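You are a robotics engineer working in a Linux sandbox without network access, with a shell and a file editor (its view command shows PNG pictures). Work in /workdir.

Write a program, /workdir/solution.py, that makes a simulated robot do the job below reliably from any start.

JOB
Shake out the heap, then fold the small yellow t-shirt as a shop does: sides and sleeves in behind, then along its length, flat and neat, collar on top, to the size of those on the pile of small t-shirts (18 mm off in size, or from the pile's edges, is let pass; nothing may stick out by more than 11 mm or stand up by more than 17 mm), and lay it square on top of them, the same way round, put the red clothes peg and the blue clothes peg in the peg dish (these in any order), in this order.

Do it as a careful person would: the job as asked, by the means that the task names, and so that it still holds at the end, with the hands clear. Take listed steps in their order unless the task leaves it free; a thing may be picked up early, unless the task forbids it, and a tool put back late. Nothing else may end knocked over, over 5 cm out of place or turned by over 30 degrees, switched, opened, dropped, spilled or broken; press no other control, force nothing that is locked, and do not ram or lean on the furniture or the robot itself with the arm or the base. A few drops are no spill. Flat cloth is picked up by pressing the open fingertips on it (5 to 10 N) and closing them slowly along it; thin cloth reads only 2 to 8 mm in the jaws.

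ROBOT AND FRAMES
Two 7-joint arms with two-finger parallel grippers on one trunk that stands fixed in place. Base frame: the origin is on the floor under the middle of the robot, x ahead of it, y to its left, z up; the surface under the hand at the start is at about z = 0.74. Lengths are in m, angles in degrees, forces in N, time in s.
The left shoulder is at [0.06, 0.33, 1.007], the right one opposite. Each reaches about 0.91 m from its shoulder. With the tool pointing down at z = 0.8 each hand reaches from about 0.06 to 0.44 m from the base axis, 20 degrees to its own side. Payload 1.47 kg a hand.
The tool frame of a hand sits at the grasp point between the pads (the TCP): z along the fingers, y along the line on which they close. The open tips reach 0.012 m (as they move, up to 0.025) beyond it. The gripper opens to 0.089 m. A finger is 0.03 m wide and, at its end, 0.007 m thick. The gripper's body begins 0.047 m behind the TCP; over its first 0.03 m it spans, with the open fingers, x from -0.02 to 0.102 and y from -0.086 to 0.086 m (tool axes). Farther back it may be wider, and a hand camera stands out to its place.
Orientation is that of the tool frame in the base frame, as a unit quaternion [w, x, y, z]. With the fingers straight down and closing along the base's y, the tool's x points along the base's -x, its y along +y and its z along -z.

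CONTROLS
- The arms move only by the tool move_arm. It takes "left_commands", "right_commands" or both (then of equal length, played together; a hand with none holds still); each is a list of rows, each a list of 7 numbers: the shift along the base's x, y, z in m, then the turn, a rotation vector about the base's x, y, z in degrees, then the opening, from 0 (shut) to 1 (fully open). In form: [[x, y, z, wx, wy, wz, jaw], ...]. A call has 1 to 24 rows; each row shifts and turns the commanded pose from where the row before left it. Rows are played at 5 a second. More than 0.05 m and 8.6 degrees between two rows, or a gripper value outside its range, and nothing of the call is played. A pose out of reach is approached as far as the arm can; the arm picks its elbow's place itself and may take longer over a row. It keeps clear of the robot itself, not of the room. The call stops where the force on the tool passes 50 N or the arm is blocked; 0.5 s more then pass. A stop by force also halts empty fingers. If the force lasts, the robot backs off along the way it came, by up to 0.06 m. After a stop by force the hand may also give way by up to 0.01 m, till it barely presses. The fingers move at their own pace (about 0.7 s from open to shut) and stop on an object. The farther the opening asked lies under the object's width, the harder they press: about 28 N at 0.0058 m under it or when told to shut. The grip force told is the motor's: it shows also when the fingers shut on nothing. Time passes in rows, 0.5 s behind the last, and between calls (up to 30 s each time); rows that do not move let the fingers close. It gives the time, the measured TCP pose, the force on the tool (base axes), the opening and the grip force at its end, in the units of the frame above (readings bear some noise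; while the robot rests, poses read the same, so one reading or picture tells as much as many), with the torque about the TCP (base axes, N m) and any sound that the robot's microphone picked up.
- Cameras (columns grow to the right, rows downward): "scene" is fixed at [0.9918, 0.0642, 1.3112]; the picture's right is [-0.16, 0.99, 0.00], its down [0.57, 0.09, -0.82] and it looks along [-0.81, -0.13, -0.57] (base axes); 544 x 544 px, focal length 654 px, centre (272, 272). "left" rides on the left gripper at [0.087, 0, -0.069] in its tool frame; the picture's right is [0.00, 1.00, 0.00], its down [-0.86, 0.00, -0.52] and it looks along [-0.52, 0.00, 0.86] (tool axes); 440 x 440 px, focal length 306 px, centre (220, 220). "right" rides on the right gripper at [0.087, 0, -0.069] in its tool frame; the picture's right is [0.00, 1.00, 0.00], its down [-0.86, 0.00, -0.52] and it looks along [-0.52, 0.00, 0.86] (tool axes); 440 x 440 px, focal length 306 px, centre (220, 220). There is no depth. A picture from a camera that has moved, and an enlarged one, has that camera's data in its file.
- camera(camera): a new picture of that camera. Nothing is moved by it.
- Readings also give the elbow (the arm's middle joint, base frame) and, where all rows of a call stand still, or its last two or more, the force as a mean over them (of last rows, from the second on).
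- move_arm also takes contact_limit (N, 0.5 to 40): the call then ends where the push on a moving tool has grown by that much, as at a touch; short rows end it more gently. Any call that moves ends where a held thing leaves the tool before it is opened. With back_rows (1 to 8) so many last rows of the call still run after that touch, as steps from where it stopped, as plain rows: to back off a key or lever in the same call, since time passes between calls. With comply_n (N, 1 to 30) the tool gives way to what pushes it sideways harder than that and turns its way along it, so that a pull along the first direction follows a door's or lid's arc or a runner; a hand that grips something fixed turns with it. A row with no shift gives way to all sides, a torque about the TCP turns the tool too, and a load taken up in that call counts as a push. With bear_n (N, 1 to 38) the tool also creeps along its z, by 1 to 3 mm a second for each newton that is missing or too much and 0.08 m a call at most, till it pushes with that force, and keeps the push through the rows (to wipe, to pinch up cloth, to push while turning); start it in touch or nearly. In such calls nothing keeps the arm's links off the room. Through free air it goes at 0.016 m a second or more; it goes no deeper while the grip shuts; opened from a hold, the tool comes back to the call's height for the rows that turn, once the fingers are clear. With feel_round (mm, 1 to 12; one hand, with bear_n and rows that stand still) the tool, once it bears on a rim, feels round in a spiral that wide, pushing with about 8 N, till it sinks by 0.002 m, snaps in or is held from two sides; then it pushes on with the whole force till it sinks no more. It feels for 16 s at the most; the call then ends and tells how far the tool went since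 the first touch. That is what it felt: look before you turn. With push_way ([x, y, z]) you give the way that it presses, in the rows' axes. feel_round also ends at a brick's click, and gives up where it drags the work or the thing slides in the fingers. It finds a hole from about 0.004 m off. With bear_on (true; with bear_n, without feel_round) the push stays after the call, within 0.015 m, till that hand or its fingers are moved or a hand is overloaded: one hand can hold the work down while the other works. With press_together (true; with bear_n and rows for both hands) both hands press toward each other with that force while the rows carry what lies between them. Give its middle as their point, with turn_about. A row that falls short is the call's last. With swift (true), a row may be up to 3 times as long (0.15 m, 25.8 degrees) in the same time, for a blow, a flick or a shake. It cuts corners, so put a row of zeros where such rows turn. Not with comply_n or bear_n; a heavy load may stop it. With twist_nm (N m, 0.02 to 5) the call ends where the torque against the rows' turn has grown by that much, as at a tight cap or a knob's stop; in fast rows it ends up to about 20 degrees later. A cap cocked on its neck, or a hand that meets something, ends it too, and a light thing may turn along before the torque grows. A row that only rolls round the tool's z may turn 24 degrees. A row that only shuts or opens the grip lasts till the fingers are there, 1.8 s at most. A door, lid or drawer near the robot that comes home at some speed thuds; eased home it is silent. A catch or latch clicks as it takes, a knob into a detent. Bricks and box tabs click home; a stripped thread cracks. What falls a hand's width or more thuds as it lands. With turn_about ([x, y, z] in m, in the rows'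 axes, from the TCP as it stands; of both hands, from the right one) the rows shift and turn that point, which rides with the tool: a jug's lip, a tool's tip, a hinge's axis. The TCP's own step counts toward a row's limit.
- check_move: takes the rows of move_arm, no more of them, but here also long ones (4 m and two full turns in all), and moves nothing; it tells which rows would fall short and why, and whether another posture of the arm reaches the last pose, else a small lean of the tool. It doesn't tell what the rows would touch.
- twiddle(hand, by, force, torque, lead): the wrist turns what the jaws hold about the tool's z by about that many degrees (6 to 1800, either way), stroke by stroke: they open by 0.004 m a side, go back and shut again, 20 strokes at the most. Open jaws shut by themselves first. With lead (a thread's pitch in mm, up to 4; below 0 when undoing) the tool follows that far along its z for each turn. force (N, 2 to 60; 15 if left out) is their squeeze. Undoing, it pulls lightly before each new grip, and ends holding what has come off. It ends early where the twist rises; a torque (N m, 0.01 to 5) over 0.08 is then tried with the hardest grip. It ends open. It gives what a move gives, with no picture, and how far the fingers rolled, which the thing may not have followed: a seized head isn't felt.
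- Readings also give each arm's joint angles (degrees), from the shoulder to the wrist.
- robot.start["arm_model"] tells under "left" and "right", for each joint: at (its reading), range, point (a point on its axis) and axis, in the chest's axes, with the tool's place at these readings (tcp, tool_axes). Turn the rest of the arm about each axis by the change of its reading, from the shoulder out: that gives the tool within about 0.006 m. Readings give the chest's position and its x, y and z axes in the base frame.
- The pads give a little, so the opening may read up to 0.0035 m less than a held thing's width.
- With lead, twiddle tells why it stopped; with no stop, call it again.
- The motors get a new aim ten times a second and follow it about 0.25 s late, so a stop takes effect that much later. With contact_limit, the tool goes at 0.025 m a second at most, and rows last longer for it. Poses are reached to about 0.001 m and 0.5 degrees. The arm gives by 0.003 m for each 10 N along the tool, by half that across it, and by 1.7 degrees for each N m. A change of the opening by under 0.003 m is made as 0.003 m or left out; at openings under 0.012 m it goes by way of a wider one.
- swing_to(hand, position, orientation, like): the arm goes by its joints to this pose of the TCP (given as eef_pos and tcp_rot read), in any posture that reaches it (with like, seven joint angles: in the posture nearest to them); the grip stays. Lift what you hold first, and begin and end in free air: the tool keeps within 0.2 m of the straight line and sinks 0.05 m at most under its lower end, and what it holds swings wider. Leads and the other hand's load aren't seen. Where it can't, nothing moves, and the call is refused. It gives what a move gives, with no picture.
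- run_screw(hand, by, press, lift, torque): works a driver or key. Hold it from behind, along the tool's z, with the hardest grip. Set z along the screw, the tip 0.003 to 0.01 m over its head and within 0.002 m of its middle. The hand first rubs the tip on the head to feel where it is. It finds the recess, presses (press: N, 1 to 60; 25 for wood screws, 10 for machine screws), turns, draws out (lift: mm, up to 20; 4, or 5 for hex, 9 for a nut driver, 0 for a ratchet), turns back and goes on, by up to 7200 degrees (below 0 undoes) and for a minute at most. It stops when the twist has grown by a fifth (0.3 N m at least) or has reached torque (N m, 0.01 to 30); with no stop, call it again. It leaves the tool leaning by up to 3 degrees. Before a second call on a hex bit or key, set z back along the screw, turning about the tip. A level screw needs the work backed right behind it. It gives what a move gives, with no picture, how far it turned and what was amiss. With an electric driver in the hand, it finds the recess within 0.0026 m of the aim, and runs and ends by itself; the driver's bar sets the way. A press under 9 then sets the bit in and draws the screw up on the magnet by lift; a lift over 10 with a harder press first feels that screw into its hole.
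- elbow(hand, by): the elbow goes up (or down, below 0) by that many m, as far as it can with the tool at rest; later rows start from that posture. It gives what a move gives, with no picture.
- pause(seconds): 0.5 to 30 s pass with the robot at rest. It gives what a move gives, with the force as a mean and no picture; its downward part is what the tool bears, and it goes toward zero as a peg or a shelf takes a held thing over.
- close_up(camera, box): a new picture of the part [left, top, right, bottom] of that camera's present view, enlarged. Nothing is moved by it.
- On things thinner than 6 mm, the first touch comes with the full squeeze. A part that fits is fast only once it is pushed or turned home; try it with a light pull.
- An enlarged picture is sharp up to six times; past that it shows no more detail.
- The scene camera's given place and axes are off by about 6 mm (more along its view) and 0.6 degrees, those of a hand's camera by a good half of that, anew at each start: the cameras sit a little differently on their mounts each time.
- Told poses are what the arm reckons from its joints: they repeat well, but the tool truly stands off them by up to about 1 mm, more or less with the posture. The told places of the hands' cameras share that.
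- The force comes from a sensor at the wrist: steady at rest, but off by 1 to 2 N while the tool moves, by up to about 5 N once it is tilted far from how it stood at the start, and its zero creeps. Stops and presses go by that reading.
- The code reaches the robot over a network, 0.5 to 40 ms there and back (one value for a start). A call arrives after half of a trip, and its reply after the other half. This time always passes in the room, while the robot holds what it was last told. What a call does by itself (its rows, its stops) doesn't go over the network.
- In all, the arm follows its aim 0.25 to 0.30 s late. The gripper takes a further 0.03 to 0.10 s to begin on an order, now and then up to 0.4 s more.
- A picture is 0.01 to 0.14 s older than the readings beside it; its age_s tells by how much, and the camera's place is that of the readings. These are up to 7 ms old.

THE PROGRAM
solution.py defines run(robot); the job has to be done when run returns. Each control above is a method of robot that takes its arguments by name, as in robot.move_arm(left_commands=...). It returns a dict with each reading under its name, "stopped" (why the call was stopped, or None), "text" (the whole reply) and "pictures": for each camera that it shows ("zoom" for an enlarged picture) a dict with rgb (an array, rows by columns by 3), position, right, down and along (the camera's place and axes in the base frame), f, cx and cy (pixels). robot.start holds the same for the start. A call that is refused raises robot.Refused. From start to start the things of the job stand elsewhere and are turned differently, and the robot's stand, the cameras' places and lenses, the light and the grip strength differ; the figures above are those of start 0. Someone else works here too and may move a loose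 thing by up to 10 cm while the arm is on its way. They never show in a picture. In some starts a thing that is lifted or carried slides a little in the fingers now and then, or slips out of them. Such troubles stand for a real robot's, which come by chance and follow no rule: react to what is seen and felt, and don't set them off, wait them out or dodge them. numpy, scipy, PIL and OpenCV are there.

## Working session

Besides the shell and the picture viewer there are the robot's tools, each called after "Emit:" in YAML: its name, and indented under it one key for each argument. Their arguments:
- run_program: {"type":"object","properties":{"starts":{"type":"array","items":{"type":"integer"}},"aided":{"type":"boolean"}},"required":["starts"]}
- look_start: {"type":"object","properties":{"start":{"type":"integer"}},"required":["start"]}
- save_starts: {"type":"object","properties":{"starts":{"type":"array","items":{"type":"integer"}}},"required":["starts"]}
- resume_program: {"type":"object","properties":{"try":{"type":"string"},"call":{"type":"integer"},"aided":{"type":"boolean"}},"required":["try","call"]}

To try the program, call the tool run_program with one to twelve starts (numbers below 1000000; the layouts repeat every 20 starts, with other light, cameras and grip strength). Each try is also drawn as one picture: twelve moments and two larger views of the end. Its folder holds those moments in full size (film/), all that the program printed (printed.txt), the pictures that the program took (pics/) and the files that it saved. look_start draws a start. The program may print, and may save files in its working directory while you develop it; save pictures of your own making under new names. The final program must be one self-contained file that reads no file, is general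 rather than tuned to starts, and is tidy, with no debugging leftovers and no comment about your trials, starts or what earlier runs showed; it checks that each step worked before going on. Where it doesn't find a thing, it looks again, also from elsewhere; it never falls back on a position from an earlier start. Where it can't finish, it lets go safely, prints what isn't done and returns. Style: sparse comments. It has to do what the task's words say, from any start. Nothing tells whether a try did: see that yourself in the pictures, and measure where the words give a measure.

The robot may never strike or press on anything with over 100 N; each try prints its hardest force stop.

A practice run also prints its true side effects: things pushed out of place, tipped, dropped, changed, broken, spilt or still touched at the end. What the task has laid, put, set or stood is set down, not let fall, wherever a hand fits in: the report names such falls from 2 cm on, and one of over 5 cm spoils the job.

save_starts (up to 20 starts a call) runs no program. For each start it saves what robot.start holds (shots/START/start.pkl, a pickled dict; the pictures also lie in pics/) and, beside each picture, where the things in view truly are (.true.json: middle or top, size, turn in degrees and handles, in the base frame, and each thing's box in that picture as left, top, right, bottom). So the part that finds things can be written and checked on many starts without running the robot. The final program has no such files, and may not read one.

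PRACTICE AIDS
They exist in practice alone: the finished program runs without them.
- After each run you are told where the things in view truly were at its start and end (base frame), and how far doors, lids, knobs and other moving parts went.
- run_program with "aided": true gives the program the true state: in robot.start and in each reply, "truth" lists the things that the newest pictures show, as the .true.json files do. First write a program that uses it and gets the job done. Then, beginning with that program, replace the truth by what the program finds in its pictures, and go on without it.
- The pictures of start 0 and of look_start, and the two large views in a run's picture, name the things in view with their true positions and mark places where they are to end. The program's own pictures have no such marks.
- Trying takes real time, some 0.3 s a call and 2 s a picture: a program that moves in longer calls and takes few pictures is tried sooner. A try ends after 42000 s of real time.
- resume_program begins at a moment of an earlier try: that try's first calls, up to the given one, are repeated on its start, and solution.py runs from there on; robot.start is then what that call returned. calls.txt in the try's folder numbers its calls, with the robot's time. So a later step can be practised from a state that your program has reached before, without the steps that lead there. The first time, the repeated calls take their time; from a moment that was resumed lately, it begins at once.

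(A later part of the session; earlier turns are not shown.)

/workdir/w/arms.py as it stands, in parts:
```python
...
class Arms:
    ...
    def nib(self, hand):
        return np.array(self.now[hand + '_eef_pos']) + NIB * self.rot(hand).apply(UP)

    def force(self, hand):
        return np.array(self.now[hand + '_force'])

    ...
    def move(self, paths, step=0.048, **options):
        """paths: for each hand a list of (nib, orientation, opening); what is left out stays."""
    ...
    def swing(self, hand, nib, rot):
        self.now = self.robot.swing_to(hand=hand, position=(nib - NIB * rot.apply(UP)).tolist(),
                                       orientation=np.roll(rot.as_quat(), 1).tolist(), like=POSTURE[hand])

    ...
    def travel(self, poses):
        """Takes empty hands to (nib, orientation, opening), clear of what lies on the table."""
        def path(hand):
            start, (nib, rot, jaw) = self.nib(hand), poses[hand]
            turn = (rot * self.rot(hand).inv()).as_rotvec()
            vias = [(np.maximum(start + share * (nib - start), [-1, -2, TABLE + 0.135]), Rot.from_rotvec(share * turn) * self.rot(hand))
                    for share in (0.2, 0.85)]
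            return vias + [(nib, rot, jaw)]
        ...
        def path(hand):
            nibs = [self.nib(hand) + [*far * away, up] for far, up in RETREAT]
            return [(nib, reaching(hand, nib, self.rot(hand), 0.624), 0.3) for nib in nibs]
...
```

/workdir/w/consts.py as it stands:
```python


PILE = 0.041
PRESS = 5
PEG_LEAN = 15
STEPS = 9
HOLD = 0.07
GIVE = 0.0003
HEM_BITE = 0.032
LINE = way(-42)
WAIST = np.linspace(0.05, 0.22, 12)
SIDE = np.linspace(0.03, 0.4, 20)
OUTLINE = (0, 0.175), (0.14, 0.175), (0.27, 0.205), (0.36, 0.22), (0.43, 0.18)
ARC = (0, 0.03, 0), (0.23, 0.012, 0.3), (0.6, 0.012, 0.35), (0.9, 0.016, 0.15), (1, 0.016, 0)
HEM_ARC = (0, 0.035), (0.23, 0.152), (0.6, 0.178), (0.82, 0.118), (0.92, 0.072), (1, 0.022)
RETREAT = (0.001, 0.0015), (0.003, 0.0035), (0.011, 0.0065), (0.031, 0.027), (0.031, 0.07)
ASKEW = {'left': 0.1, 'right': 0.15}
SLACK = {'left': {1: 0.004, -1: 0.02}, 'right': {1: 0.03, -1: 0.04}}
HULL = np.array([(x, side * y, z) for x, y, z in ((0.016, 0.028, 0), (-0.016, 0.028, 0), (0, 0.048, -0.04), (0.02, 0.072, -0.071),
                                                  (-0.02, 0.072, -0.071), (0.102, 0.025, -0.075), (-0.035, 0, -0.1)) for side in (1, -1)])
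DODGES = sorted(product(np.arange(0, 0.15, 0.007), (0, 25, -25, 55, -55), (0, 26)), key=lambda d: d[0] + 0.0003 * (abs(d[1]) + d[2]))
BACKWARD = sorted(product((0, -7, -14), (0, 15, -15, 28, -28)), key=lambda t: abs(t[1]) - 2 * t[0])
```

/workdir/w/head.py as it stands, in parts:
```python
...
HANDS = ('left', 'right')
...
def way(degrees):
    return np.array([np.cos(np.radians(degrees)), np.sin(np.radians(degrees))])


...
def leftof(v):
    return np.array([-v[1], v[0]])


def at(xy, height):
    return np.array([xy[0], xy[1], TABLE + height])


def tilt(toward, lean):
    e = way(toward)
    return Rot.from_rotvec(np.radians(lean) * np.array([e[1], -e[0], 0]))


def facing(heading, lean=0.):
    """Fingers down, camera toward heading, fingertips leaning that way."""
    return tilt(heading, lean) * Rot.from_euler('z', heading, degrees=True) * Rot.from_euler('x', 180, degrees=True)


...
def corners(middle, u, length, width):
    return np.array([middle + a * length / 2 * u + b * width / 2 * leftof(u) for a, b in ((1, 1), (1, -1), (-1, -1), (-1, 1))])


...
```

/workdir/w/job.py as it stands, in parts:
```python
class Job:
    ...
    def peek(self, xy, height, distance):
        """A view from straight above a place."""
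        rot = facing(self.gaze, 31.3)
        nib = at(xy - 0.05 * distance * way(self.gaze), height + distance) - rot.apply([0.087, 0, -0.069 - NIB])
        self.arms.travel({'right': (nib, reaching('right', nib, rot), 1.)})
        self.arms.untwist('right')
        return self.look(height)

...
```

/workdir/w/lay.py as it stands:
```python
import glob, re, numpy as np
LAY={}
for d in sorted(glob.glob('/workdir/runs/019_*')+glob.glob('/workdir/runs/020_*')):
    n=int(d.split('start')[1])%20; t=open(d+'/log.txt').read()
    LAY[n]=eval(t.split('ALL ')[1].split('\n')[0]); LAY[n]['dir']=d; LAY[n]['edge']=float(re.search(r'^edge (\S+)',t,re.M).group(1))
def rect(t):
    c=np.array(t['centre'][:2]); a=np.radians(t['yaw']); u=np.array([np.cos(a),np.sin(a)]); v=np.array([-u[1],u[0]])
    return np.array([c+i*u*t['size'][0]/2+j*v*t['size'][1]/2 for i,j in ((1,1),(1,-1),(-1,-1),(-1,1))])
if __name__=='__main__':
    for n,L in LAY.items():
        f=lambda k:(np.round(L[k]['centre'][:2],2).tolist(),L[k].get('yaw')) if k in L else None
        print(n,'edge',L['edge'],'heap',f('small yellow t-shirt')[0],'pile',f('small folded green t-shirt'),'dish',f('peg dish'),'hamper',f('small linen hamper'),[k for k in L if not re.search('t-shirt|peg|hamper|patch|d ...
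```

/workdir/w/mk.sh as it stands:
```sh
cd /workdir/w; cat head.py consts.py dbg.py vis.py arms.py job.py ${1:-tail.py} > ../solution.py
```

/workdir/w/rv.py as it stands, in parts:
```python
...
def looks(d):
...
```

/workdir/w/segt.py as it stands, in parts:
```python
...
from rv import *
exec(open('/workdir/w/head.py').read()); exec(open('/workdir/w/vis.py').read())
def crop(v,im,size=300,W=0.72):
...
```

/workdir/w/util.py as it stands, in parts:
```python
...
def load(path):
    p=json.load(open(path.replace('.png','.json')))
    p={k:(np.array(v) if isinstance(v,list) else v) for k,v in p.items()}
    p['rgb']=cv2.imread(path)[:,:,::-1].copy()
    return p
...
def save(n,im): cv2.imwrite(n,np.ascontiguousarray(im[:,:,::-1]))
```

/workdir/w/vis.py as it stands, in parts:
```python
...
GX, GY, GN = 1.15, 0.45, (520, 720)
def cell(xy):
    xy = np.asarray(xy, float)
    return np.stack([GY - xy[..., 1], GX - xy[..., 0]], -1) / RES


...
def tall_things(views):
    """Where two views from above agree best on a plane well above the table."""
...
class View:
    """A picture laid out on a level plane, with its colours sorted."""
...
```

View /workdir/w/a.png

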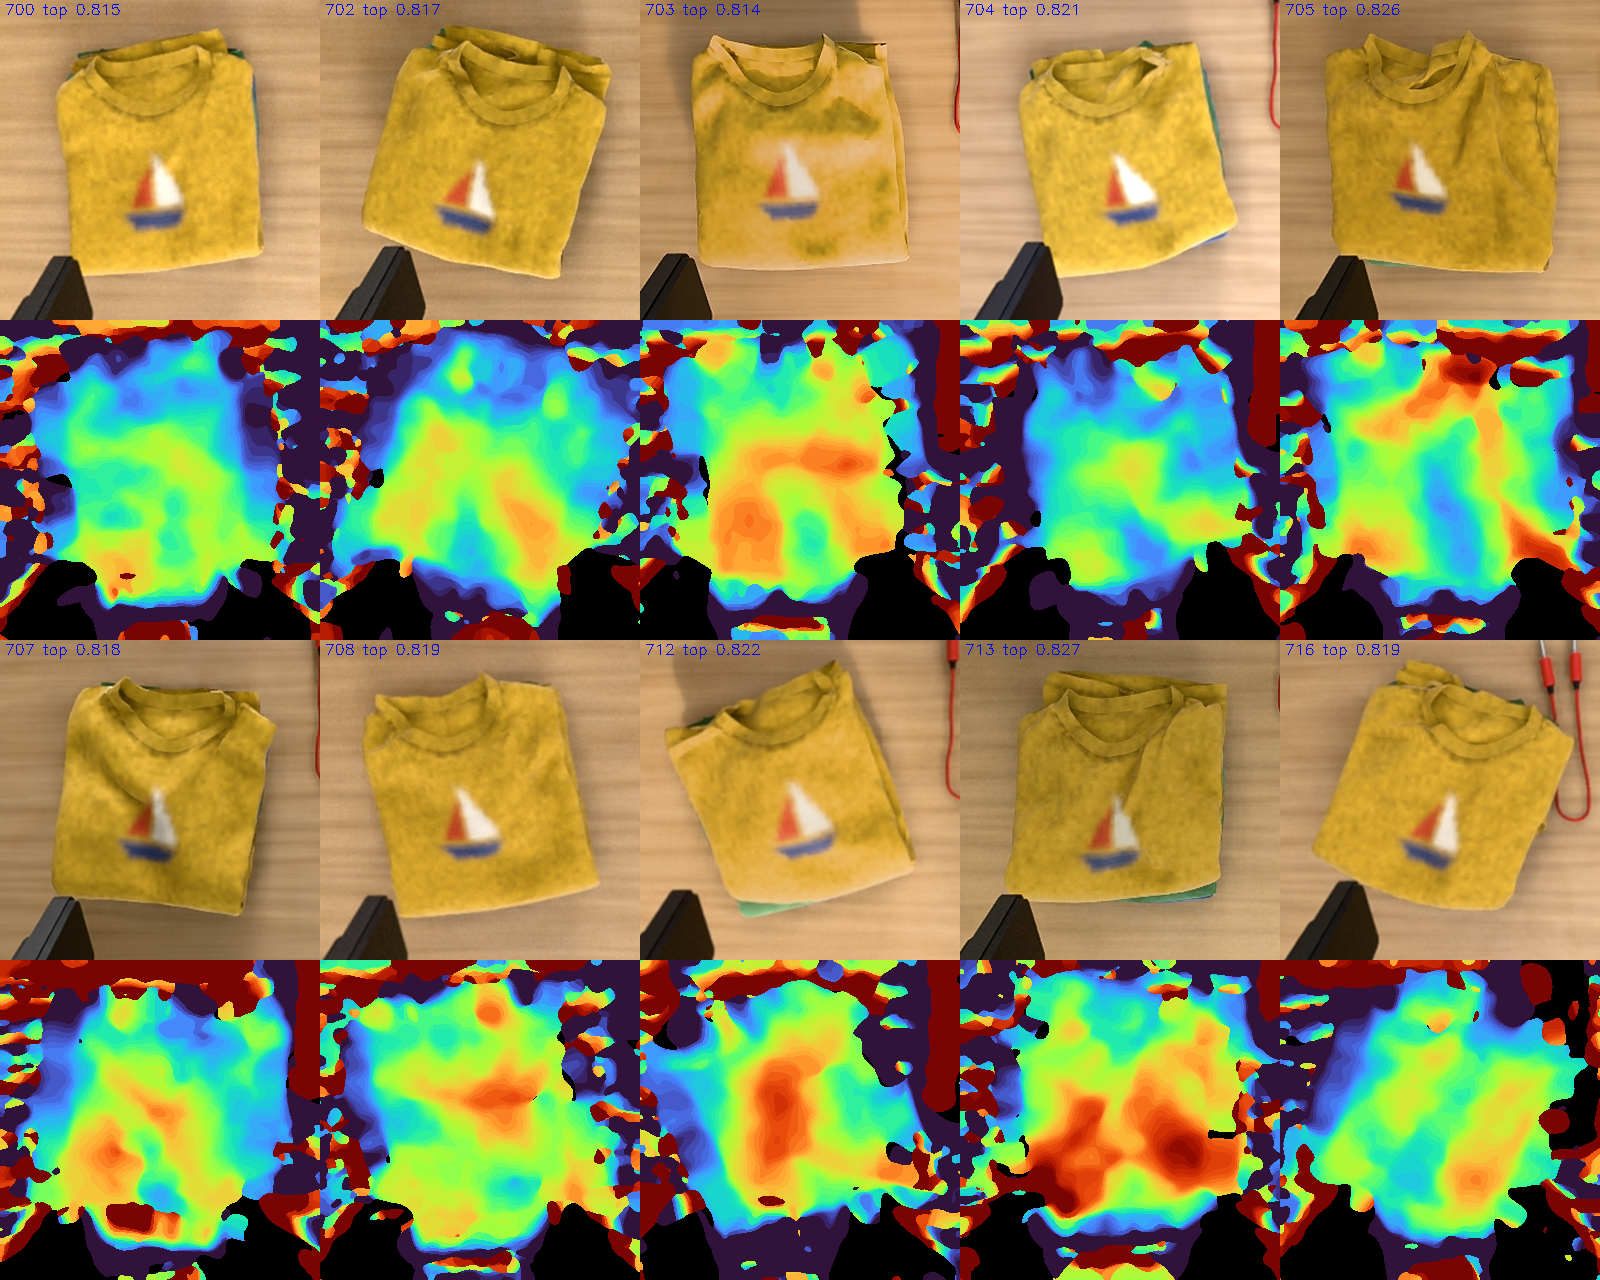

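```bash
cd /workdir; cat > w/ov.py <<'E'
import sys; sys.path.insert(0,'/workdir/w')
from rv import *
run=sys.argv[1]
for s in sys.argv[2].split(','):
    L=open(f'/workdir/runs/{run}_start{s}/log.txt').read().split('\n'); t=None; out=[]; tag=''
    for l in L:
        if 'truth {' in l: t=eval(l.split('truth ')[1])
        m=re.match(r'#(\d+) look \w+ (\S+)',l)
        if m: tag=m[2]
        if l.startswith('strip'):
            v=re.findall(r'-?\d+\.\d*',l); 
            if float(v[3])>0.33:
                u=np.array([np.cos(np.radians(float(v[2]))),np.sin(np.radians(float(v[2])))]); o=np.array(v[:2],float)
                out.append(f"strip {v[3]} H {[round(float((np.array(q[:2])-o)@u),3) for q in t['own_corners'][:2]]} N {round(float((np.array(t['neck'][:2])-o)@u),3)} |")
        if l.startswith('packet'):
            v=[float(x) for x in re.findall(r'-?\d+\.\d*',l)]; u=np.array([np.cos(np.radians(v[2])),np.sin(np.radians(v[2]))])
            h=[int(1000*(np.array(q[:2])-t['neck'][:2])@u) for q in t['own_corners'][:2]]
            back=np.array(v[:2])-u*v[3]/2
            out.append(('P' if 'misfit' in tag else 'r' if 'restore' in tag else 't')+f" {v[3]:.3f} N{int(1000*(np.array(t['neck'][:2])-back)@u)} {h}")
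    o=[x for x in out if x[0]!='r']; T=[x for x in o if x[0]=='t']; P=[x for x in o if x[0]=='P']
    print(s,*[x for x in o if x[0]=='s'],*T[:1],*T[-1:],*P[:1],*P[-1:])
E
python3 w/ov.py 025 700,702,703,704,705,707,708,710,712,713,716; grep -h " back " runs/025_start7*/log.txt | sed 's/np.float64//g; s/\(0\.[0-9]\{4\}\)[0-9]*/\1/g'
```

```text
700 strip 0.4809 H [0.036, 0.007] N 0.468 | t 0.236 N227 [-18, 0] t 0.238 N227 [-19, 0] P 0.245 N222 [-8, 15] P 0.243 N221 [-9, 14]
702 strip 0.4897 H [0.022, 0.007] N 0.471 | t 0.242 N228 [-13, 3] t 0.243 N232 [-14, 1] P 0.241 N212 [1, 17] P 0.240 N209 [2, 19]
703 strip 0.4982 H [0.024, 0.018] N 0.477 | strip 0.4649 H [0.023, 0.018] N 0.442 | t 0.251 N236 [-17, -33] t 0.252 N242 [-14, -32] P 0.238 N219 [-1, -5] P 0.236 N220 [-5, -8]
704 strip 0.4741 H [0.008, 0.018] N 0.472 | strip 0.4601 H [0.008, 0.017] N 0.456 | t 0.241 N234 [-16, -26] t 0.239 N232 [-15, -24] P 0.238 N217 [16, 1] P 0.235 N216 [15, -2]
705 strip 0.4668 H [0.014, 0.025] N 0.448 | strip 0.4495 H [0.013, 0.027] N 0.425 | t 0.235 N218 [-14, -12] t 0.242 N223 [-12, -13] P 0.227 N209 [-9, -8] P 0.241 N216 [-11, -16]
707 strip 0.4885 H [0.024, 0.01] N 0.473 | t 0.244 N232 [-17, -3] t 0.246 N235 [-18, -5] P 0.229 N213 [-5, 8] P 0.231 N214 [-6, 8]
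708 strip 0.4936 H [0.008, 0.018] N 0.472 | t 0.250 N237 [-15, -25] t 0.253 N239 [-14, -26] P 0.241 N228 [-1, -11] P 0.239 N223 [-3, -13]
710 strip 0.4828 H [0.009, 0.022] N 0.474 | t 0.244 N236 [-6, -16] t 0.239 N227 [-7, -16] P 0.267 N188 [57, 63] P 0.252 N178 [64, 59]
712 strip 0.4847 H [0.034, 0.009] N 0.465 | strip 0.4669 H [0.034, 0.011] N 0.448 | t 0.242 N228 [-28, -23] t 0.246 N235 [-26, -22] P 0.232 N213 [-15, -13] P 0.229 N214 [-17, -14]
713 strip 0.4936 H [0.027, 0.013] N 0.477 | t 0.246 N235 [-23, -7] t 0.249 N234 [-24, -7] P 0.244 N214 [4, 16] P 0.244 N215 [5, 15]
716 strip 0.4829 H [0.016, 0.029] N 0.469 | strip 0.4713 H [0.02, 0.033] N 0.456 | t 0.242 N233 [-9, -31] t 0.245 N237 [-11, -32] P 0.243 N224 [-5, -19] P 0.239 N224 [-5, -21]
  back 0.02 collar 0.4489 seen 0.4772 skew {'left': (-0.0060), 'right': (-0.0006)}
  back 0.125 collar 0.3527 seen 0.3603 skew {'left': (-0.0011), 'right': (-0.0021)}
  back 0.11 collar 0.3429 seen 0.3787 skew {'left': (0.0029), 'right': (-0.0060)}
  back 0.105 collar 0.3431 seen 0.3778 skew {'left': (0.0058), 'right': (-0.0066)}
  back 0.14 collar 0.2975 seen 0.3346 skew {'left': (0.0086), 'right': (-0.0124)}
  back 0.1 collar 0.3765 seen 0.3966 skew {'left': (-0.0009), 'right': (-0.0001)}
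  back 0.115 collar 0.3666 seen 0.3654 skew {'left': (0.0036), 'right': (-0.0062)}
  back 0.025 collar 0.4458 seen 0.4632 skew {'left': (0.0036), 'right': (-0.0064)}
  back 0.14 collar 0.3149 seen 0.3501 skew {'left': (-0.0016), 'right': (0.0002)}
  back 0.14 collar 0.3416 seen 0.3553 skew {'left': (0.0005), 'right': (-0.0014)}
  back 0.14 collar 0.3193 seen 0.3501 skew {'left': (0.0110), 'right': (-0.0058)}
```

```bash
cd /workdir; cat > w/x1.py <<'E'

def run(robot):
    job = Job(robot); arms = job.arms
    for hand in HANDS: arms.swing(hand, *job.rest[hand][:2])
    for turn, mid, roll in ((20, (0.53, -0.17), 8), (0, (0.38, -0.25), 6)):
        u = way(turn); mid = np.array(mid)
        for ll, lr in ((22, -4), (14, -4), (8, -4), (4, -4), (0, 0), (8, -8)):
            rots = {h: tilt(turn, roll) * facing(turn - 90, lean) for h, lean in zip(HANDS, (ll, lr))}
            pose = lambda d: {h: (at(mid + s * d / 2 * leftof(u), 0.16), rots[h], 0.7) for h, s in zip(HANDS, (1, -1))}
            arms.travel(pose(0.2))
            arms.move({h: [pose(d)[h] for d in np.arange(0.19, 0.115, -0.01)] for h in HANDS})
            print(turn, ll, lr, 'dist', round((arms.nib('left') - arms.nib('right'))[:2] @ leftof(u), 4), [np.round(arms.nib(h) - pose(0.12)[h][0], 3) for h in HANDS], arms.force('left'), arms.now['stopped'], [l[:200] for l in arms.now['text'].split('\n') if 'row' in l and 'stops so' not in l][:2])
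E
sh w/mk.sh x1.py
```

```text
(no output)
```

Emit:
run_program:
  starts: [5]
  aided: true

```text
start 5: the program ran to its end; ended at 51 s after 27 calls; force stops 0; side effects: none; picture: runs/026_start5/film.png
truly, at the start (base frame, m): small yellow t-shirt middle [0.643, -0.314, 0.776], its own corners (two of the hem, then the upper outer ends) [[0.726, -0.323, 0.742], [0.634, -0.34, 0.742], [0.625, -0.213, 0.741], [0.7, -0.388, 0.741]], the middle of its top edge [0.547, -0.251, 0.742], 17% lying open; red clothes peg middle [0.467, 0.004, 0.745], turned -74.0 degrees; peg dish top [0.692, 0.014, 0.744], turned 162.0 degrees; blue clothes peg middle [0.521, 0.035, 0.745], turned -94.0 degrees
truly, at the end (base frame, m): small yellow t-shirt middle [0.643, -0.314, 0.776], its own corners (two of the hem, then the upper outer ends) [[0.726, -0.323, 0.742], [0.634, -0.34, 0.742], [0.625, -0.213, 0.741], [0.7, -0.388, 0.741]], the middle of its top edge [0.547, -0.251, 0.742], 17% lying open; red clothes peg middle [0.467, 0.004, 0.745], turned -74.0 degrees; peg dish top [0.692, 0.014, 0.744], turned 162.0 degrees; blue clothes peg middle [0.521, 0.035, 0.745], turned -94.0 degrees; peg dish middle [0.692, 0.014, 0.754], turned 162.0 degrees; small folded green t-shirt middle [0.607, -0.649, 0.771], turned -87.0 degrees; small folded blue t-shirt middle [0.608, -0.655, 0.75], turned -89.0 degrees
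20 22 -4 dist 0.121 [array([-0.001,  0.   ,  0.   ]), array([ 0.001, -0.001,  0.001])] [ 0.7 -0.4 -1. ] None []
20 14 -4 dist 0.1215 [array([ 0.   , -0.   ,  0.001]), array([ 0.   , -0.002,  0.   ])] [-1.6  3.1 -0.5] None []
20 8 -4 dist 0.1308 [array([ 0.   ,  0.002, -0.002]), array([ 0.003, -0.008,  0.001])] [-6.6 12.1 -0.3] None []
20 4 -4 dist 0.1374 [array([ 0.001,  0.006, -0.002]), array([ 0.004, -0.012,  0.001])] [-8.9 17.6  1. ] None []
20 0 0 dist 0.1478 [array([ 0.001,  0.01 , -0.003]), array([ 0.006, -0.017,  0.001])] [-14.3  28.6   0.5] None []
20 8 -8 dist 0.1264 [array([-0.   ,  0.002, -0.001]), array([ 0.001, -0.004,  0.001])] [-3.7  7.5 -0.3] None []
0 22 -4 dist 0.1199 [array([ 0.001, -0.001,  0.   ]), array([-0.   , -0.001, -0.   ])] [ 0.9  0.  -1. ] None []
0 14 -4 dist 0.1221 [array([ 0.001,  0.001, -0.001]), array([ 0.   , -0.001,  0.   ])] [ 0.   4.4 -1. ] None []
0 8 -4 dist 0.1293 [array([ 0.003,  0.005, -0.002]), array([ 0.001, -0.004,  0.001])] [-1.6 15.5  0.1] None []
0 4 -4 dist 0.1342 [array([ 0.004,  0.008, -0.002]), array([ 0.001, -0.006,  0.001])] [-2.4 24.   0.3] None []
0 0 0 dist 0.1455 [array([ 0.006,  0.016, -0.003]), array([ 0.003, -0.009,  0.   ])] [-5.5 38.1  1.1] None []
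0 8 -8 dist 0.1242 [array([ 0.001,  0.003, -0.001]), array([ 0.001, -0.002, -0.001])] [-0.6  8.6 -0.4] None []
```

```bash
cd /workdir; cat > w/raw.py <<'E'
import sys; sys.path.insert(0,'/workdir/w')
from rv import *
run=sys.argv[1]; pat=sys.argv[3]; size=int(sys.argv[4]); n=int(sys.argv[5]); tiles=[]
for s in sys.argv[2].split(','):
    d=f'/workdir/runs/{run}_start{s}'; L=open(d+'/log.txt').read().split('\n')
    tags={int(m[1]):m[2] for m in (re.match(r'#(\d+) look \w+ (\S+)',l) for l in L) if m}
    for f,k,cam,t,_ in looks(d):
        if re.search(pat,tags[k]):
            im=cv2.resize(load(f)['rgb'],(size,size),interpolation=cv2.INTER_AREA); cv2.putText(im,f"{s} #{k}",(4,14),0,0.5,(0,0,255),1); tiles.append(im)
tiles+=[tiles[0]*0]*(-len(tiles)%n)
save('/workdir/w/a.png',np.vstack([np.hstack(tiles[i:i+n]) for i in range(0,len(tiles),n)]))
E
rm -f w/a.png; python3 w/raw.py 025 710,700,702,703,704,705,707,708,712,713,716 'lift.look' 400 4
```

```text
(no output)
```

View /workdir/w/a.png

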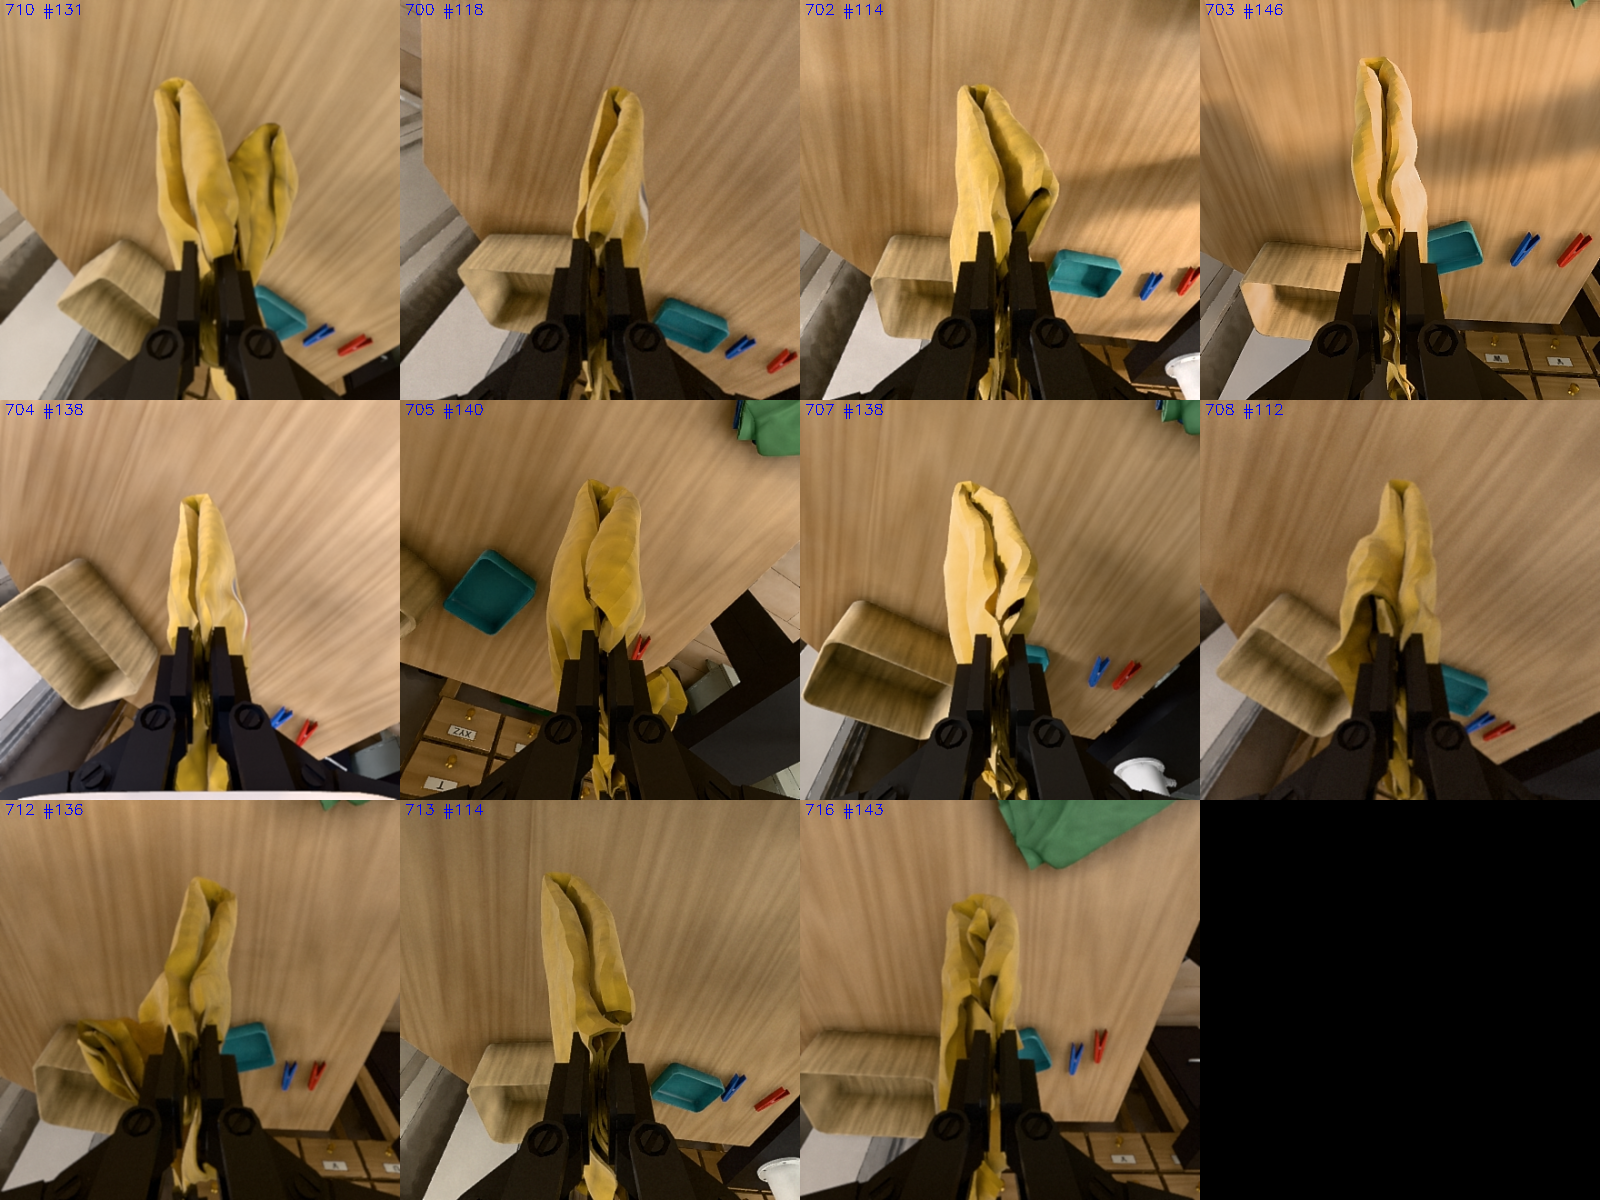

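```bash
cd /workdir; for s in 700 705 712 716; do echo == $s; grep -n -E "thing .*(hamper|dish|peg)" runs/025_start$s/log.txt | cut -c1-120; grep -E "^survey|^berth" runs/025_start$s/log.txt; done; python3 w/lay.py | head -24
```

```text
== 700
1:   thing red clothes peg [0.326, 0.133, 0.745] -81.0 0
2:   thing blue clothes peg [0.399, 0.149, 0.745] -88.0 0
3:   thing peg dish [0.506, 0.143, 0.754] -83.0 0
4:   thing small linen hamper [0.757, 0.176, 0.785] -62.0 0
66:   thing small linen hamper [0.783, 0.189, 0.785] -57.0 0
survey [ 0.488 -0.196] 0.254 [ 0.385 -0.23 ] 12.0
berth [ 0.459 -0.46 ] 20 [ 0.655 -0.12 ] 20 0.0033
== 705
1:   thing red clothes peg [0.467, 0.004, 0.745] -74.0 0
2:   thing blue clothes peg [0.521, 0.035, 0.745] -94.0 0
9:   thing peg dish [0.692, 0.014, 0.754] 162.0 0
69:   thing peg dish [0.722, 0.01, 0.754] 167.0 0
163:   thing small linen hamper [0.905, 0.065, 0.785] -113.0 0
survey [ 0.644 -0.31 ] 0.406 [ 0.447 -0.24 ] -3.0
berth [ 0.521 -0.44 ] 30 [ 0.566 -0.15 ] 30 0.0248
== 712
1:   thing red clothes peg [0.48, 0.102, 0.745] -91.0 0
2:   thing blue clothes peg [0.53, 0.105, 0.745] -90.0 0
3:   thing peg dish [0.632, 0.053, 0.754] -71.0 0
11:   thing small linen hamper [0.841, 0.097, 0.785] -104.0 0
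163:   thing peg dish [0.631, 0.034, 0.754] -69.0 0
survey [ 0.642 -0.245] 0.408 [ 0.44 -0.24] 0.0
berth [ 0.523 -0.44 ] 30 [ 0.628 -0.15 ] 0 0.0141
== 716
1:   thing red clothes peg [0.485, 0.01, 0.745] -85.0 0
2:   thing blue clothes peg [0.522, 0.041, 0.745] -90.0 0
3:   thing peg dish [0.631, 0.036, 0.754] -64.0 0
31:   thing small linen hamper [0.859, 0.067, 0.785] -94.0 0
164:   thing peg dish [0.632, 0.027, 0.754] -63.0 0
survey [ 0.639 -0.301] 0.408 [ 0.44 -0.25] 0.0
berth [ 0.523 -0.43 ] 30 [ 0.598 -0.16 ] 0 0.0237
0 edge 0.258 heap [0.49, -0.2] pile ([0.54, -0.53], -86.0) dish ([0.51, 0.14], -83.0) hamper ([0.76, 0.18], -62.0) []
1 edge 0.302 heap [0.54, -0.31] pile ([0.54, -0.67], -97.0) dish ([0.53, 0.08], 175.0) hamper ([0.75, 0.12], -59.0) ['catalogue drawer p', 'catalogue drawer k']
2 edge 0.206 heap [0.44, -0.3] pile ([0.42, -0.64], -100.0) dish ([0.47, 0.03], -93.0) hamper ([0.7, 0.08], -84.0) ['catalogue drawer l', 'catalogue drawer p']
3 edge 0.356 heap [0.59, -0.31] pile ([0.61, -0.65], -87.0) dish ([0.62, 0.01], -65.0) hamper None ['catalogue drawer k', 'catalogue drawer p', 'catalogue drawer o']
4 edge 0.362 heap [0.59, -0.26] pile ([0.61, -0.61], -79.0) dish ([0.62, 0.11], -81.0) hamper ([0.85, 0.14], -116.0) []
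5 edge 0.402 heap [0.64, -0.31] pile ([0.61, -0.65], -87.0) dish ([0.69, 0.01], 162.0) hamper None ['catalogue drawer k', 'catalogue drawer p', 'catalogue drawer o']
6 edge 0.4 heap [0.64, -0.31] pile ([0.65, -0.67], -82.0) dish ([0.64, 0.06], -107.0) hamper ([0.84, 0.06], -88.0) ['catalogue drawer k', 'catalogue drawer p', 'catalogue drawer o']
7 edge 0.256 heap [0.49, -0.3] pile ([0.52, -0.66], -99.0) dish ([0.53, 0.07], -171.0) hamper ([0.73, 0.12], -103.0) ['catalogue drawer l', 'catalogue drawer p', 'catalogue drawer k']
8 edge 0.256 heap [0.49, -0.26] pile ([0.5, -0.59], -74.0) dish ([0.49, 0.05], -77.0) hamper ([0.73, 0.14], -100.0) []
9 edge 0.406 heap [0.64, -0.3] pile ([0.61, -0.64], -77.0) dish ([0.64, 0.0], -5.0) hamper None ['catalogue drawer k', 'catalogue drawer p', 'catalogue drawer o']
10 edge 0.304 heap [0.54, -0.21] pile ([0.51, -0.56], -75.0) dish ([0.53, 0.12], -103.0) hamper ([0.76, 0.21], -115.0) []
11 edge 0.402 heap [0.64, -0.31] pile ([0.61, -0.7], -70.0) dish ([0.63, 0.03], -127.0) hamper None ['catalogue drawer k', 'catalogue drawer p', 'catalogue drawer o']
12 edge 0.402 heap [0.64, -0.25] pile ([0.68, -0.61], -70.0) dish ([0.63, 0.05], -71.0) hamper ([0.84, 0.1], -104.0) ['catalogue drawer k', 'catalogue drawer p']
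13 edge 0.202 heap [0.44, -0.31] pile ([0.41, -0.66], -85.0) dish ([0.44, 0.04], -105.0) hamper ([0.7, 0.06], -77.0) ['catalogue drawer h', 'catalogue drawer l', 'catalogue drawer p']
14 edge 0.25 heap [0.49, -0.21] pile ([0.47, -0.54], -101.0) dish ([0.46, 0.21], 91.0) hamper ([0.74, 0.19], -117.0) []
15 edge 0.354 heap [0.59, -0.31] pile ([0.62, -0.7], -79.0) dish ([0.57, 0.09], -153.0) hamper ([0.77, 0.09], -89.0) ['catalogue drawer k', 'catalogue drawer p', 'catalogue drawer o']
16 edge 0.406 heap [0.64, -0.3] pile ([0.68, -0.66], -108.0) dish ([0.63, 0.04], -64.0) hamper ([0.86, 0.07], -94.0) ['catalogue drawer k', 'catalogue drawer p', 'catalogue drawer o']
17 edge 0.204 heap [0.44, -0.2] pile ([0.48, -0.56], -100.0) dish ([0.49, 0.14], -115.0) hamper ([0.7, 0.15], -71.0) []
18 edge 0.308 heap [0.54, -0.3] pile ([0.56, -0.69], -92.0) dish ([0.54, 0.04], -91.0) hamper ([0.8, 0.06], -116.0) ['catalogue drawer h', 'catalogue drawer l', 'catalogue drawer p', 'catalogue drawer k']
19 edge 0.254 heap [0.49, -0.25] pile ([0.46, -0.63], -77.0) dish ([0.5, 0.05], -75.0) hamper ([0.73, 0.11], -118.0) []
```

```bash
cd /workdir; f(){ sed -n "$2p" runs/025_start$1/log.txt | grep -v "truth" | sed 's/J\[[^]]*\]//g; s/dev_shirt.//; s/F\[[^]]*\]//g' | cut -c1-170; echo; }; f 700 46,66; f 705 48,69; f 712 146,164
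```

```text
  stand right [ 0.742 -0.322] 0.0 0 0
#26 [44.3s/1252] <lambda>.spread.pinch.travel l:[ 0.369 -0.016  0.836]  w0.0403  r:[ 0.742 -0.321  0.836]  w0.0395 
#27 [45.7s/1285] <lambda>.spread.pinch l:[ 0.369 -0.015  0.766]  w0.0403  r:[ 0.742 -0.323  0.767]  w0.0395 
#28 [48.5s/1410] <lambda>.spread.pinch l:[ 0.369 -0.015  0.795]  w0.0039  r:[ 0.742 -0.322  0.795]  w0.0047 
#29 [51.4s/1542] <lambda>.spread.both.carry l:[0.262 0.005 1.164]  w0.0039  r:[ 0.305 -0.404  1.164]  w0.0047 
#30 [53.0s/1602] <lambda>.spread.both.carry l:[0.26  0.013 1.164]  w0.0039  r:[ 0.304 -0.411  1.164]  w0.0047 
#31 [53.8s/1633] <lambda>.spread.both.carry l:[0.259 0.02  1.164]  w0.0039  r:[ 0.305 -0.42   1.164]  w0.0047 
#32 [54.6s/1674] <lambda>.spread.both.carry l:[0.258 0.029 1.164]  w0.0039  r:[ 0.306 -0.427  1.164]  w0.0047 
#33 [55.4s/1719] <lambda>.spread.both.carry l:[0.258 0.036 1.165]  w0.0039  r:[ 0.307 -0.435  1.163]  w0.0047 
#34 [56.2s/1755] <lambda>.spread.both.carry l:[0.256 0.044 1.163]  w0.0039  r:[ 0.307 -0.444  1.165]  w0.0047 
#35 [57.0s/1790] <lambda>.spread.both.carry l:[0.256 0.052 1.164]  w0.0036  r:[ 0.309 -0.451  1.164]  w0.0047 
#36 [57.8s/1824] <lambda>.spread.both.carry l:[0.255 0.06  1.164]  w0.0036  r:[ 0.309 -0.459  1.163]  w0.0047 
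gap 0.522 0.7459 travel 0.4 False [ 0.   -0.02]
#37 [60.0s/1916] <lambda>.spread.shake l:[0.255 0.06  1.165]  w0.0036  r:[ 0.31  -0.458  1.164]  w0.0047 
#38 [61.0s/1952] <lambda>.spread.both.carry l:[0.254 0.039 1.114]  w0.0036  r:[ 0.309 -0.479  1.114]  w0.0047 
#39 [64.8s/2125] <lambda>.spread.both.carry l:[0.653 0.082 0.776]  w0.0036  r:[ 0.707 -0.437  0.776]  w0.0047 
#40 [67.2s/2205] <lambda>.spread.release l:[0.653 0.083 0.846]  w0.0268  r:[ 0.707 -0.437  0.846]  w0.0268 
#41 [70.4s/2214] home.park.travel l:[0.56  0.21  1.044]  w0.0889  r:[ 0.422 -0.26   1.259]  w0.0889 
#42 look right home.look
   thing small linen hamper [0.783, 0.189, 0.785] -57.0 0

#26 [47.4s/1285] <lambda>.spread.pinch.travel l:[ 0.426 -0.04   0.836]  w0.0395  r:[ 0.767 -0.367  0.838]  w0.04 
#27 [48.8s/1314] <lambda>.spread.pinch l:[ 0.426 -0.04   0.767]  w0.0395  r:[ 0.767 -0.366  0.769]  w0.04 
#28 [51.6s/1443] <lambda>.spread.pinch l:[ 0.426 -0.039  0.794]  w0.0039  r:[ 0.767 -0.366  0.797]  w0.0039 
#29 [54.4s/1576] <lambda>.spread.both.carry l:[ 0.352 -0.077  1.164]  w0.0036  r:[ 0.395 -0.485  1.163]  w0.0039 
#30 [55.9s/1644] <lambda>.spread.both.carry l:[ 0.351 -0.07   1.164]  w0.0036  r:[ 0.394 -0.493  1.164]  w0.0036 
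#31 [56.7s/1679] <lambda>.spread.both.carry l:[ 0.35  -0.062  1.164]  w0.0036  r:[ 0.396 -0.501  1.164]  w0.0036 
#32 [57.5s/1721] <lambda>.spread.both.carry l:[ 0.349 -0.054  1.165]  w0.0036  r:[ 0.397 -0.51   1.164]  w0.0036 
#33 [58.3s/1771] <lambda>.spread.both.carry l:[ 0.348 -0.046  1.164]  w0.0036  r:[ 0.398 -0.517  1.164]  w0.0036 
#34 [59.1s/1813] <lambda>.spread.both.carry l:[ 0.347 -0.038  1.164]  w0.0036  r:[ 0.399 -0.526  1.164]  w0.0039 
#35 [59.9s/1849] <lambda>.spread.both.carry l:[ 0.347 -0.03   1.164]  w0.0036  r:[ 0.4   -0.534  1.165]  w0.0039 
#36 [60.6s/1887] <lambda>.spread.both.carry l:[ 0.345 -0.022  1.164]  w0.0036  r:[ 0.401 -0.54   1.163]  w0.0039 
gap 0.522 0.3769 travel 0.4 False [ 0.   -0.08]
#37 [62.9s/1989] <lambda>.spread.shake l:[ 0.345 -0.022  1.165]  w0.0036  r:[ 0.4   -0.541  1.164]  w0.0039 
#38 [64.7s/2063] <lambda>.spread.both.carry l:[ 0.347 -0.101  1.115]  w0.0036  r:[ 0.401 -0.621  1.114]  w0.0039 
#39 [67.5s/2203] <lambda>.spread.both.carry l:[ 0.738 -0.061  0.795]  w0.0036  r:[ 0.791 -0.577  0.776]  w0.0036 
#40 [69.1s/2280] <lambda>.spread.both.carry l:[ 0.739 -0.061  0.796]  w0.0036  r:[ 0.79  -0.576  0.774]  w0.0036 
     > stopped in row 1 (left hand): the arm was blocked (hand on something outside); the commanded pose is now the measured one
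#41 [71.5s/2331] <lambda>.spread.release l:[ 0.738 -0.062  0.862]  w0.0268  r:[ 0.789 -0.577  0.842]  w0.0268 
#42 [74.0s/2337] home.park.travel l:[0.56  0.2   1.044]  w0.0884  r:[ 0.483 -0.27   1.26 ]  w0.0889 
#43 look right home.look
   thing peg dish [0.722, 0.01, 0.754] 167.0 0

#91 [164.6s/4752] fold_length.gather.travel l:[ 0.464 -0.126  0.838]  T[ 0.14 -0.05  0.01] w0.0409  r:[ 0.449 -0.277  0.835]  T[ 0.04 -0.05  0.  ] w0.0412 
#92 [166.8s/4820] fold_length.gather l:[ 0.463 -0.125  0.772]  T[ 0.17 -0.08  0.02] w0.0409  r:[ 0.45  -0.276  0.769]  T[ 0.01 -0.11  0.01] w0.0416 
  seat {'left': (-0.0018, np.float64(0.0036543258578031934)), 'right': (-0.0018, np.float64(0.003415368876958847))}
#93 [167.7s/4863] fold_length.gather l:[ 0.462 -0.127  0.769]  T[0.25 0.02 0.  ] w0.0409  r:[ 0.448 -0.277  0.767]  T[-0.02 -0.05  0.03] w0.0416 
#94 [174.8s/5252] fold_length.gather l:[ 0.474 -0.127  0.769]  T[0.23 0.05 0.06] w0.0072  r:[ 0.46  -0.278  0.768]  T[-0.02 -0.07 -0.01] w0.0076 
#95 [176.1s/5332] fold_length.gather l:[ 0.474 -0.127  0.781]  T[0.17 0.02 0.02] w0.0072  r:[ 0.46  -0.278  0.778]  T[ 0.01 -0.03  0.01] w0.0043 
#96 [177.7s/5413] fold_length.hem_over.carry l:[ 0.345 -0.114  0.797]  w0.0068  r:[ 0.332 -0.264  0.799]  w0.0043 
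#97 [181.3s/5559] fold_length.hem_over.carry l:[ 0.648 -0.144  0.88 ]  w0.0068  r:[ 0.634 -0.296  0.882]  w0.0043 
#98 look right fold_length.hem_over.look
  back 0.14 collar 0.3149 seen 0.3501 skew {'left': np.float64(-0.0016827150256056998), 'right': np.float64(0.00022060962441828487)}
#99 [183.9s/5690] fold_length.hem_over.lay_over.carry l:[ 0.742 -0.149  0.776]  w0.002  r:[ 0.736 -0.307  0.786]  w0.0043 
#100 [186.7s/5788] fold_length.hem_over.lay_over.release l:[ 0.781 -0.15   0.837]  w0.0272  r:[ 0.774 -0.311  0.855]  w0.0265 
     > the left forearm leant on something, up to 41 N
#101 [190.4s/5801] fold_length.home.park.travel l:[0.559 0.198 1.045]  w0.0887  r:[ 0.477 -0.27   1.261]  w0.0887 
#102 look right fold_length.home.look
   thing peg dish [0.631, 0.034, 0.754] -69.0 0
strip [ 0.554 -0.22 ] -11.9936 0.2502 [-2.    -2.    -2.    -2.     0.177  0.208  0.209  0.21   0.212  0.211  0.215  0.215  0.217  0.221  0.223  0.214  0.171 -2.    -2.  
```

```bash
cd /workdir; for f in runs/025_start*/log.txt runs/024_start*/log.txt; do grep -B1 -E "^     > " $f | grep -v "^--" | awk -v f=$(echo $f | cut -d/ -f2) '/^#/{a=$0} /^     > /{ if ($0 !~ /out of reach|force on the tool passed|the push on/) {split(a,b," "); m=a; sub(/.*l:\[/,"l:[",m); sub(/F\[[^]]*\]/,"",m); print f, b[1], b[3], substr(m,1,75), "|", substr($0,8,110)}}' ; done | sed 's/dev_shirt.//; s/<lambda>.//' | cut -c1-260 | head -50
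```

```text
025_start705 #40 spread.both.carry l:[ 0.739 -0.061  0.796]  w0.0036 J[ 26  60   7  63 -10  31 -48] r:[ 0.79   | stopped in row 1 (left hand): the arm was blocked (hand on something outside); the commanded pose is now the m
025_start712 #100 fold_length.hem_over.lay_over.release l:[ 0.781 -0.15   0.837]  w0.0272 J[   5   96   74   53  -22   -4 -116] r:[ | the left forearm leant on something, up to 41 N
025_start716 #99 fold_length.hem_over.lay_over.release l:[ 0.767 -0.159  0.843]  w0.0263 J[ 10  81  51  55 -14   4 -90] r:[ 0.784  | the left forearm leant on something, up to 33 N
024_start601 #160 restore_pile.push_pile #160 [289.6s/7226] restore_pile.push_pile r:[ 0.43  -0.326  0.761]  w0.0892 | stopped in row 3 (right hand): the force on the tool changed by as much as was asked; the commanded pose now l
024_start602 #80 fold_length.hem_over.lay_over.carry l:[ 0.675 -0.229  0.78 ]  w0.0041 J[ 16  80  45  60 -20   8 -78] r:[ 0.648  | the left forearm leant on something, up to 45 N
024_start602 #80 fold_length.hem_over.lay_over.carry l:[ 0.675 -0.229  0.78 ]  w0.0041 J[ 16  80  45  60 -20   8 -78] r:[ 0.648  | stopped in row 6 (left hand): the arm was blocked; the commanded pose is now the measured one
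024_start602 #81 fold_length.hem_over.lay_over.release l:[ 0.71  -0.235  0.834]  w0.0274 J[ 14  86  56  54 -24   2 -89] r:[ 0.674  | the left forearm leant on something, up to 54 N
024_start602 #81 fold_length.hem_over.lay_over.release l:[ 0.71  -0.235  0.834]  w0.0274 J[ 14  86  56  54 -24   2 -89] r:[ 0.674  | stopped in row 6 (left hand): the arm was blocked (forearm on something outside); the commanded pose is now th
024_start603 #243 restore_pile.push_pile #243 [457.9s/9818] restore_pile.push_pile r:[ 0.436 -0.33   0.761]  w0.0888 | stopped in row 3 (right hand): the force on the tool changed by as much as was asked; the commanded pose now l
024_start603 #256 restore_pile.push_pile #256 [481.0s/10160] restore_pile.push_pile r:[ 0.645 -0.488  0.762]  w0.088 | stopped in row 3 (right hand): the force on the tool changed by as much as was asked; the commanded pose now l
024_start616 #93 fold_length.hem_over.lay_over.release l:[ 0.777 -0.144  0.845]  w0.026 J[ 10  78  46  55  -8   6 -88] r:[ 0.791 - | the left forearm leant on something, up to 42 N
```

```bash
cd /workdir; cat > w/room.py <<'E'
import sys; sys.path.insert(0,'/workdir/w')
from rv import *
exec(open('/workdir/w/head.py').read()+open('/workdir/w/consts.py').read()+'say=lambda *a:0\n'+open('/workdir/w/vis.py').read())
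tiles=[]
for s in sys.argv[2].split(','):
    d=f'/workdir/runs/{sys.argv[1]}_start{s}'; L=open(d+'/log.txt').read(); tags={int(m[1]):m[2] for m in re.finditer(r'#(\d+) look \w+ (\S+)',L)}
    vs=[View(load(f)) for f,n,*_ in looks(d) if tags[n]=='survey.peek.look']
    m=np.max(tall_things(vs)+[np.zeros(GN,'u1')],0); im=np.where(vs[1].seen[...,None],vs[1].rgb,vs[0].rgb).astype('u1').copy()
    cv2.drawContours(im,cv2.findContours(m,0,1)[0],-1,(255,0,0),1)
    h=re.search(r'thing small linen hamper \[(.*?), (.*?), .*?\] (\S+)',L)
    if h: cv2.polylines(im,[cell(corners(np.array([float(h[1]),float(h[2])]),way(float(h[3])),0.165,0.215)).astype('i4')],True,(0,0,255),1)
    im=im[20:380,:400].copy(); cv2.putText(im,s,(4,14),0,0.5,(0,255,255),1); tiles.append(im)
tiles+=[tiles[0]*0]*(-len(tiles)%4)
save('/workdir/w/a.png',np.vstack([np.hstack(tiles[i:i+4]) for i in range(0,len(tiles),4)]))
E
rm -f w/a.png; python3 w/room.py 025 700,702,703,704,705,707,708,710,712,713,716,718
```

```text
(no output)
```

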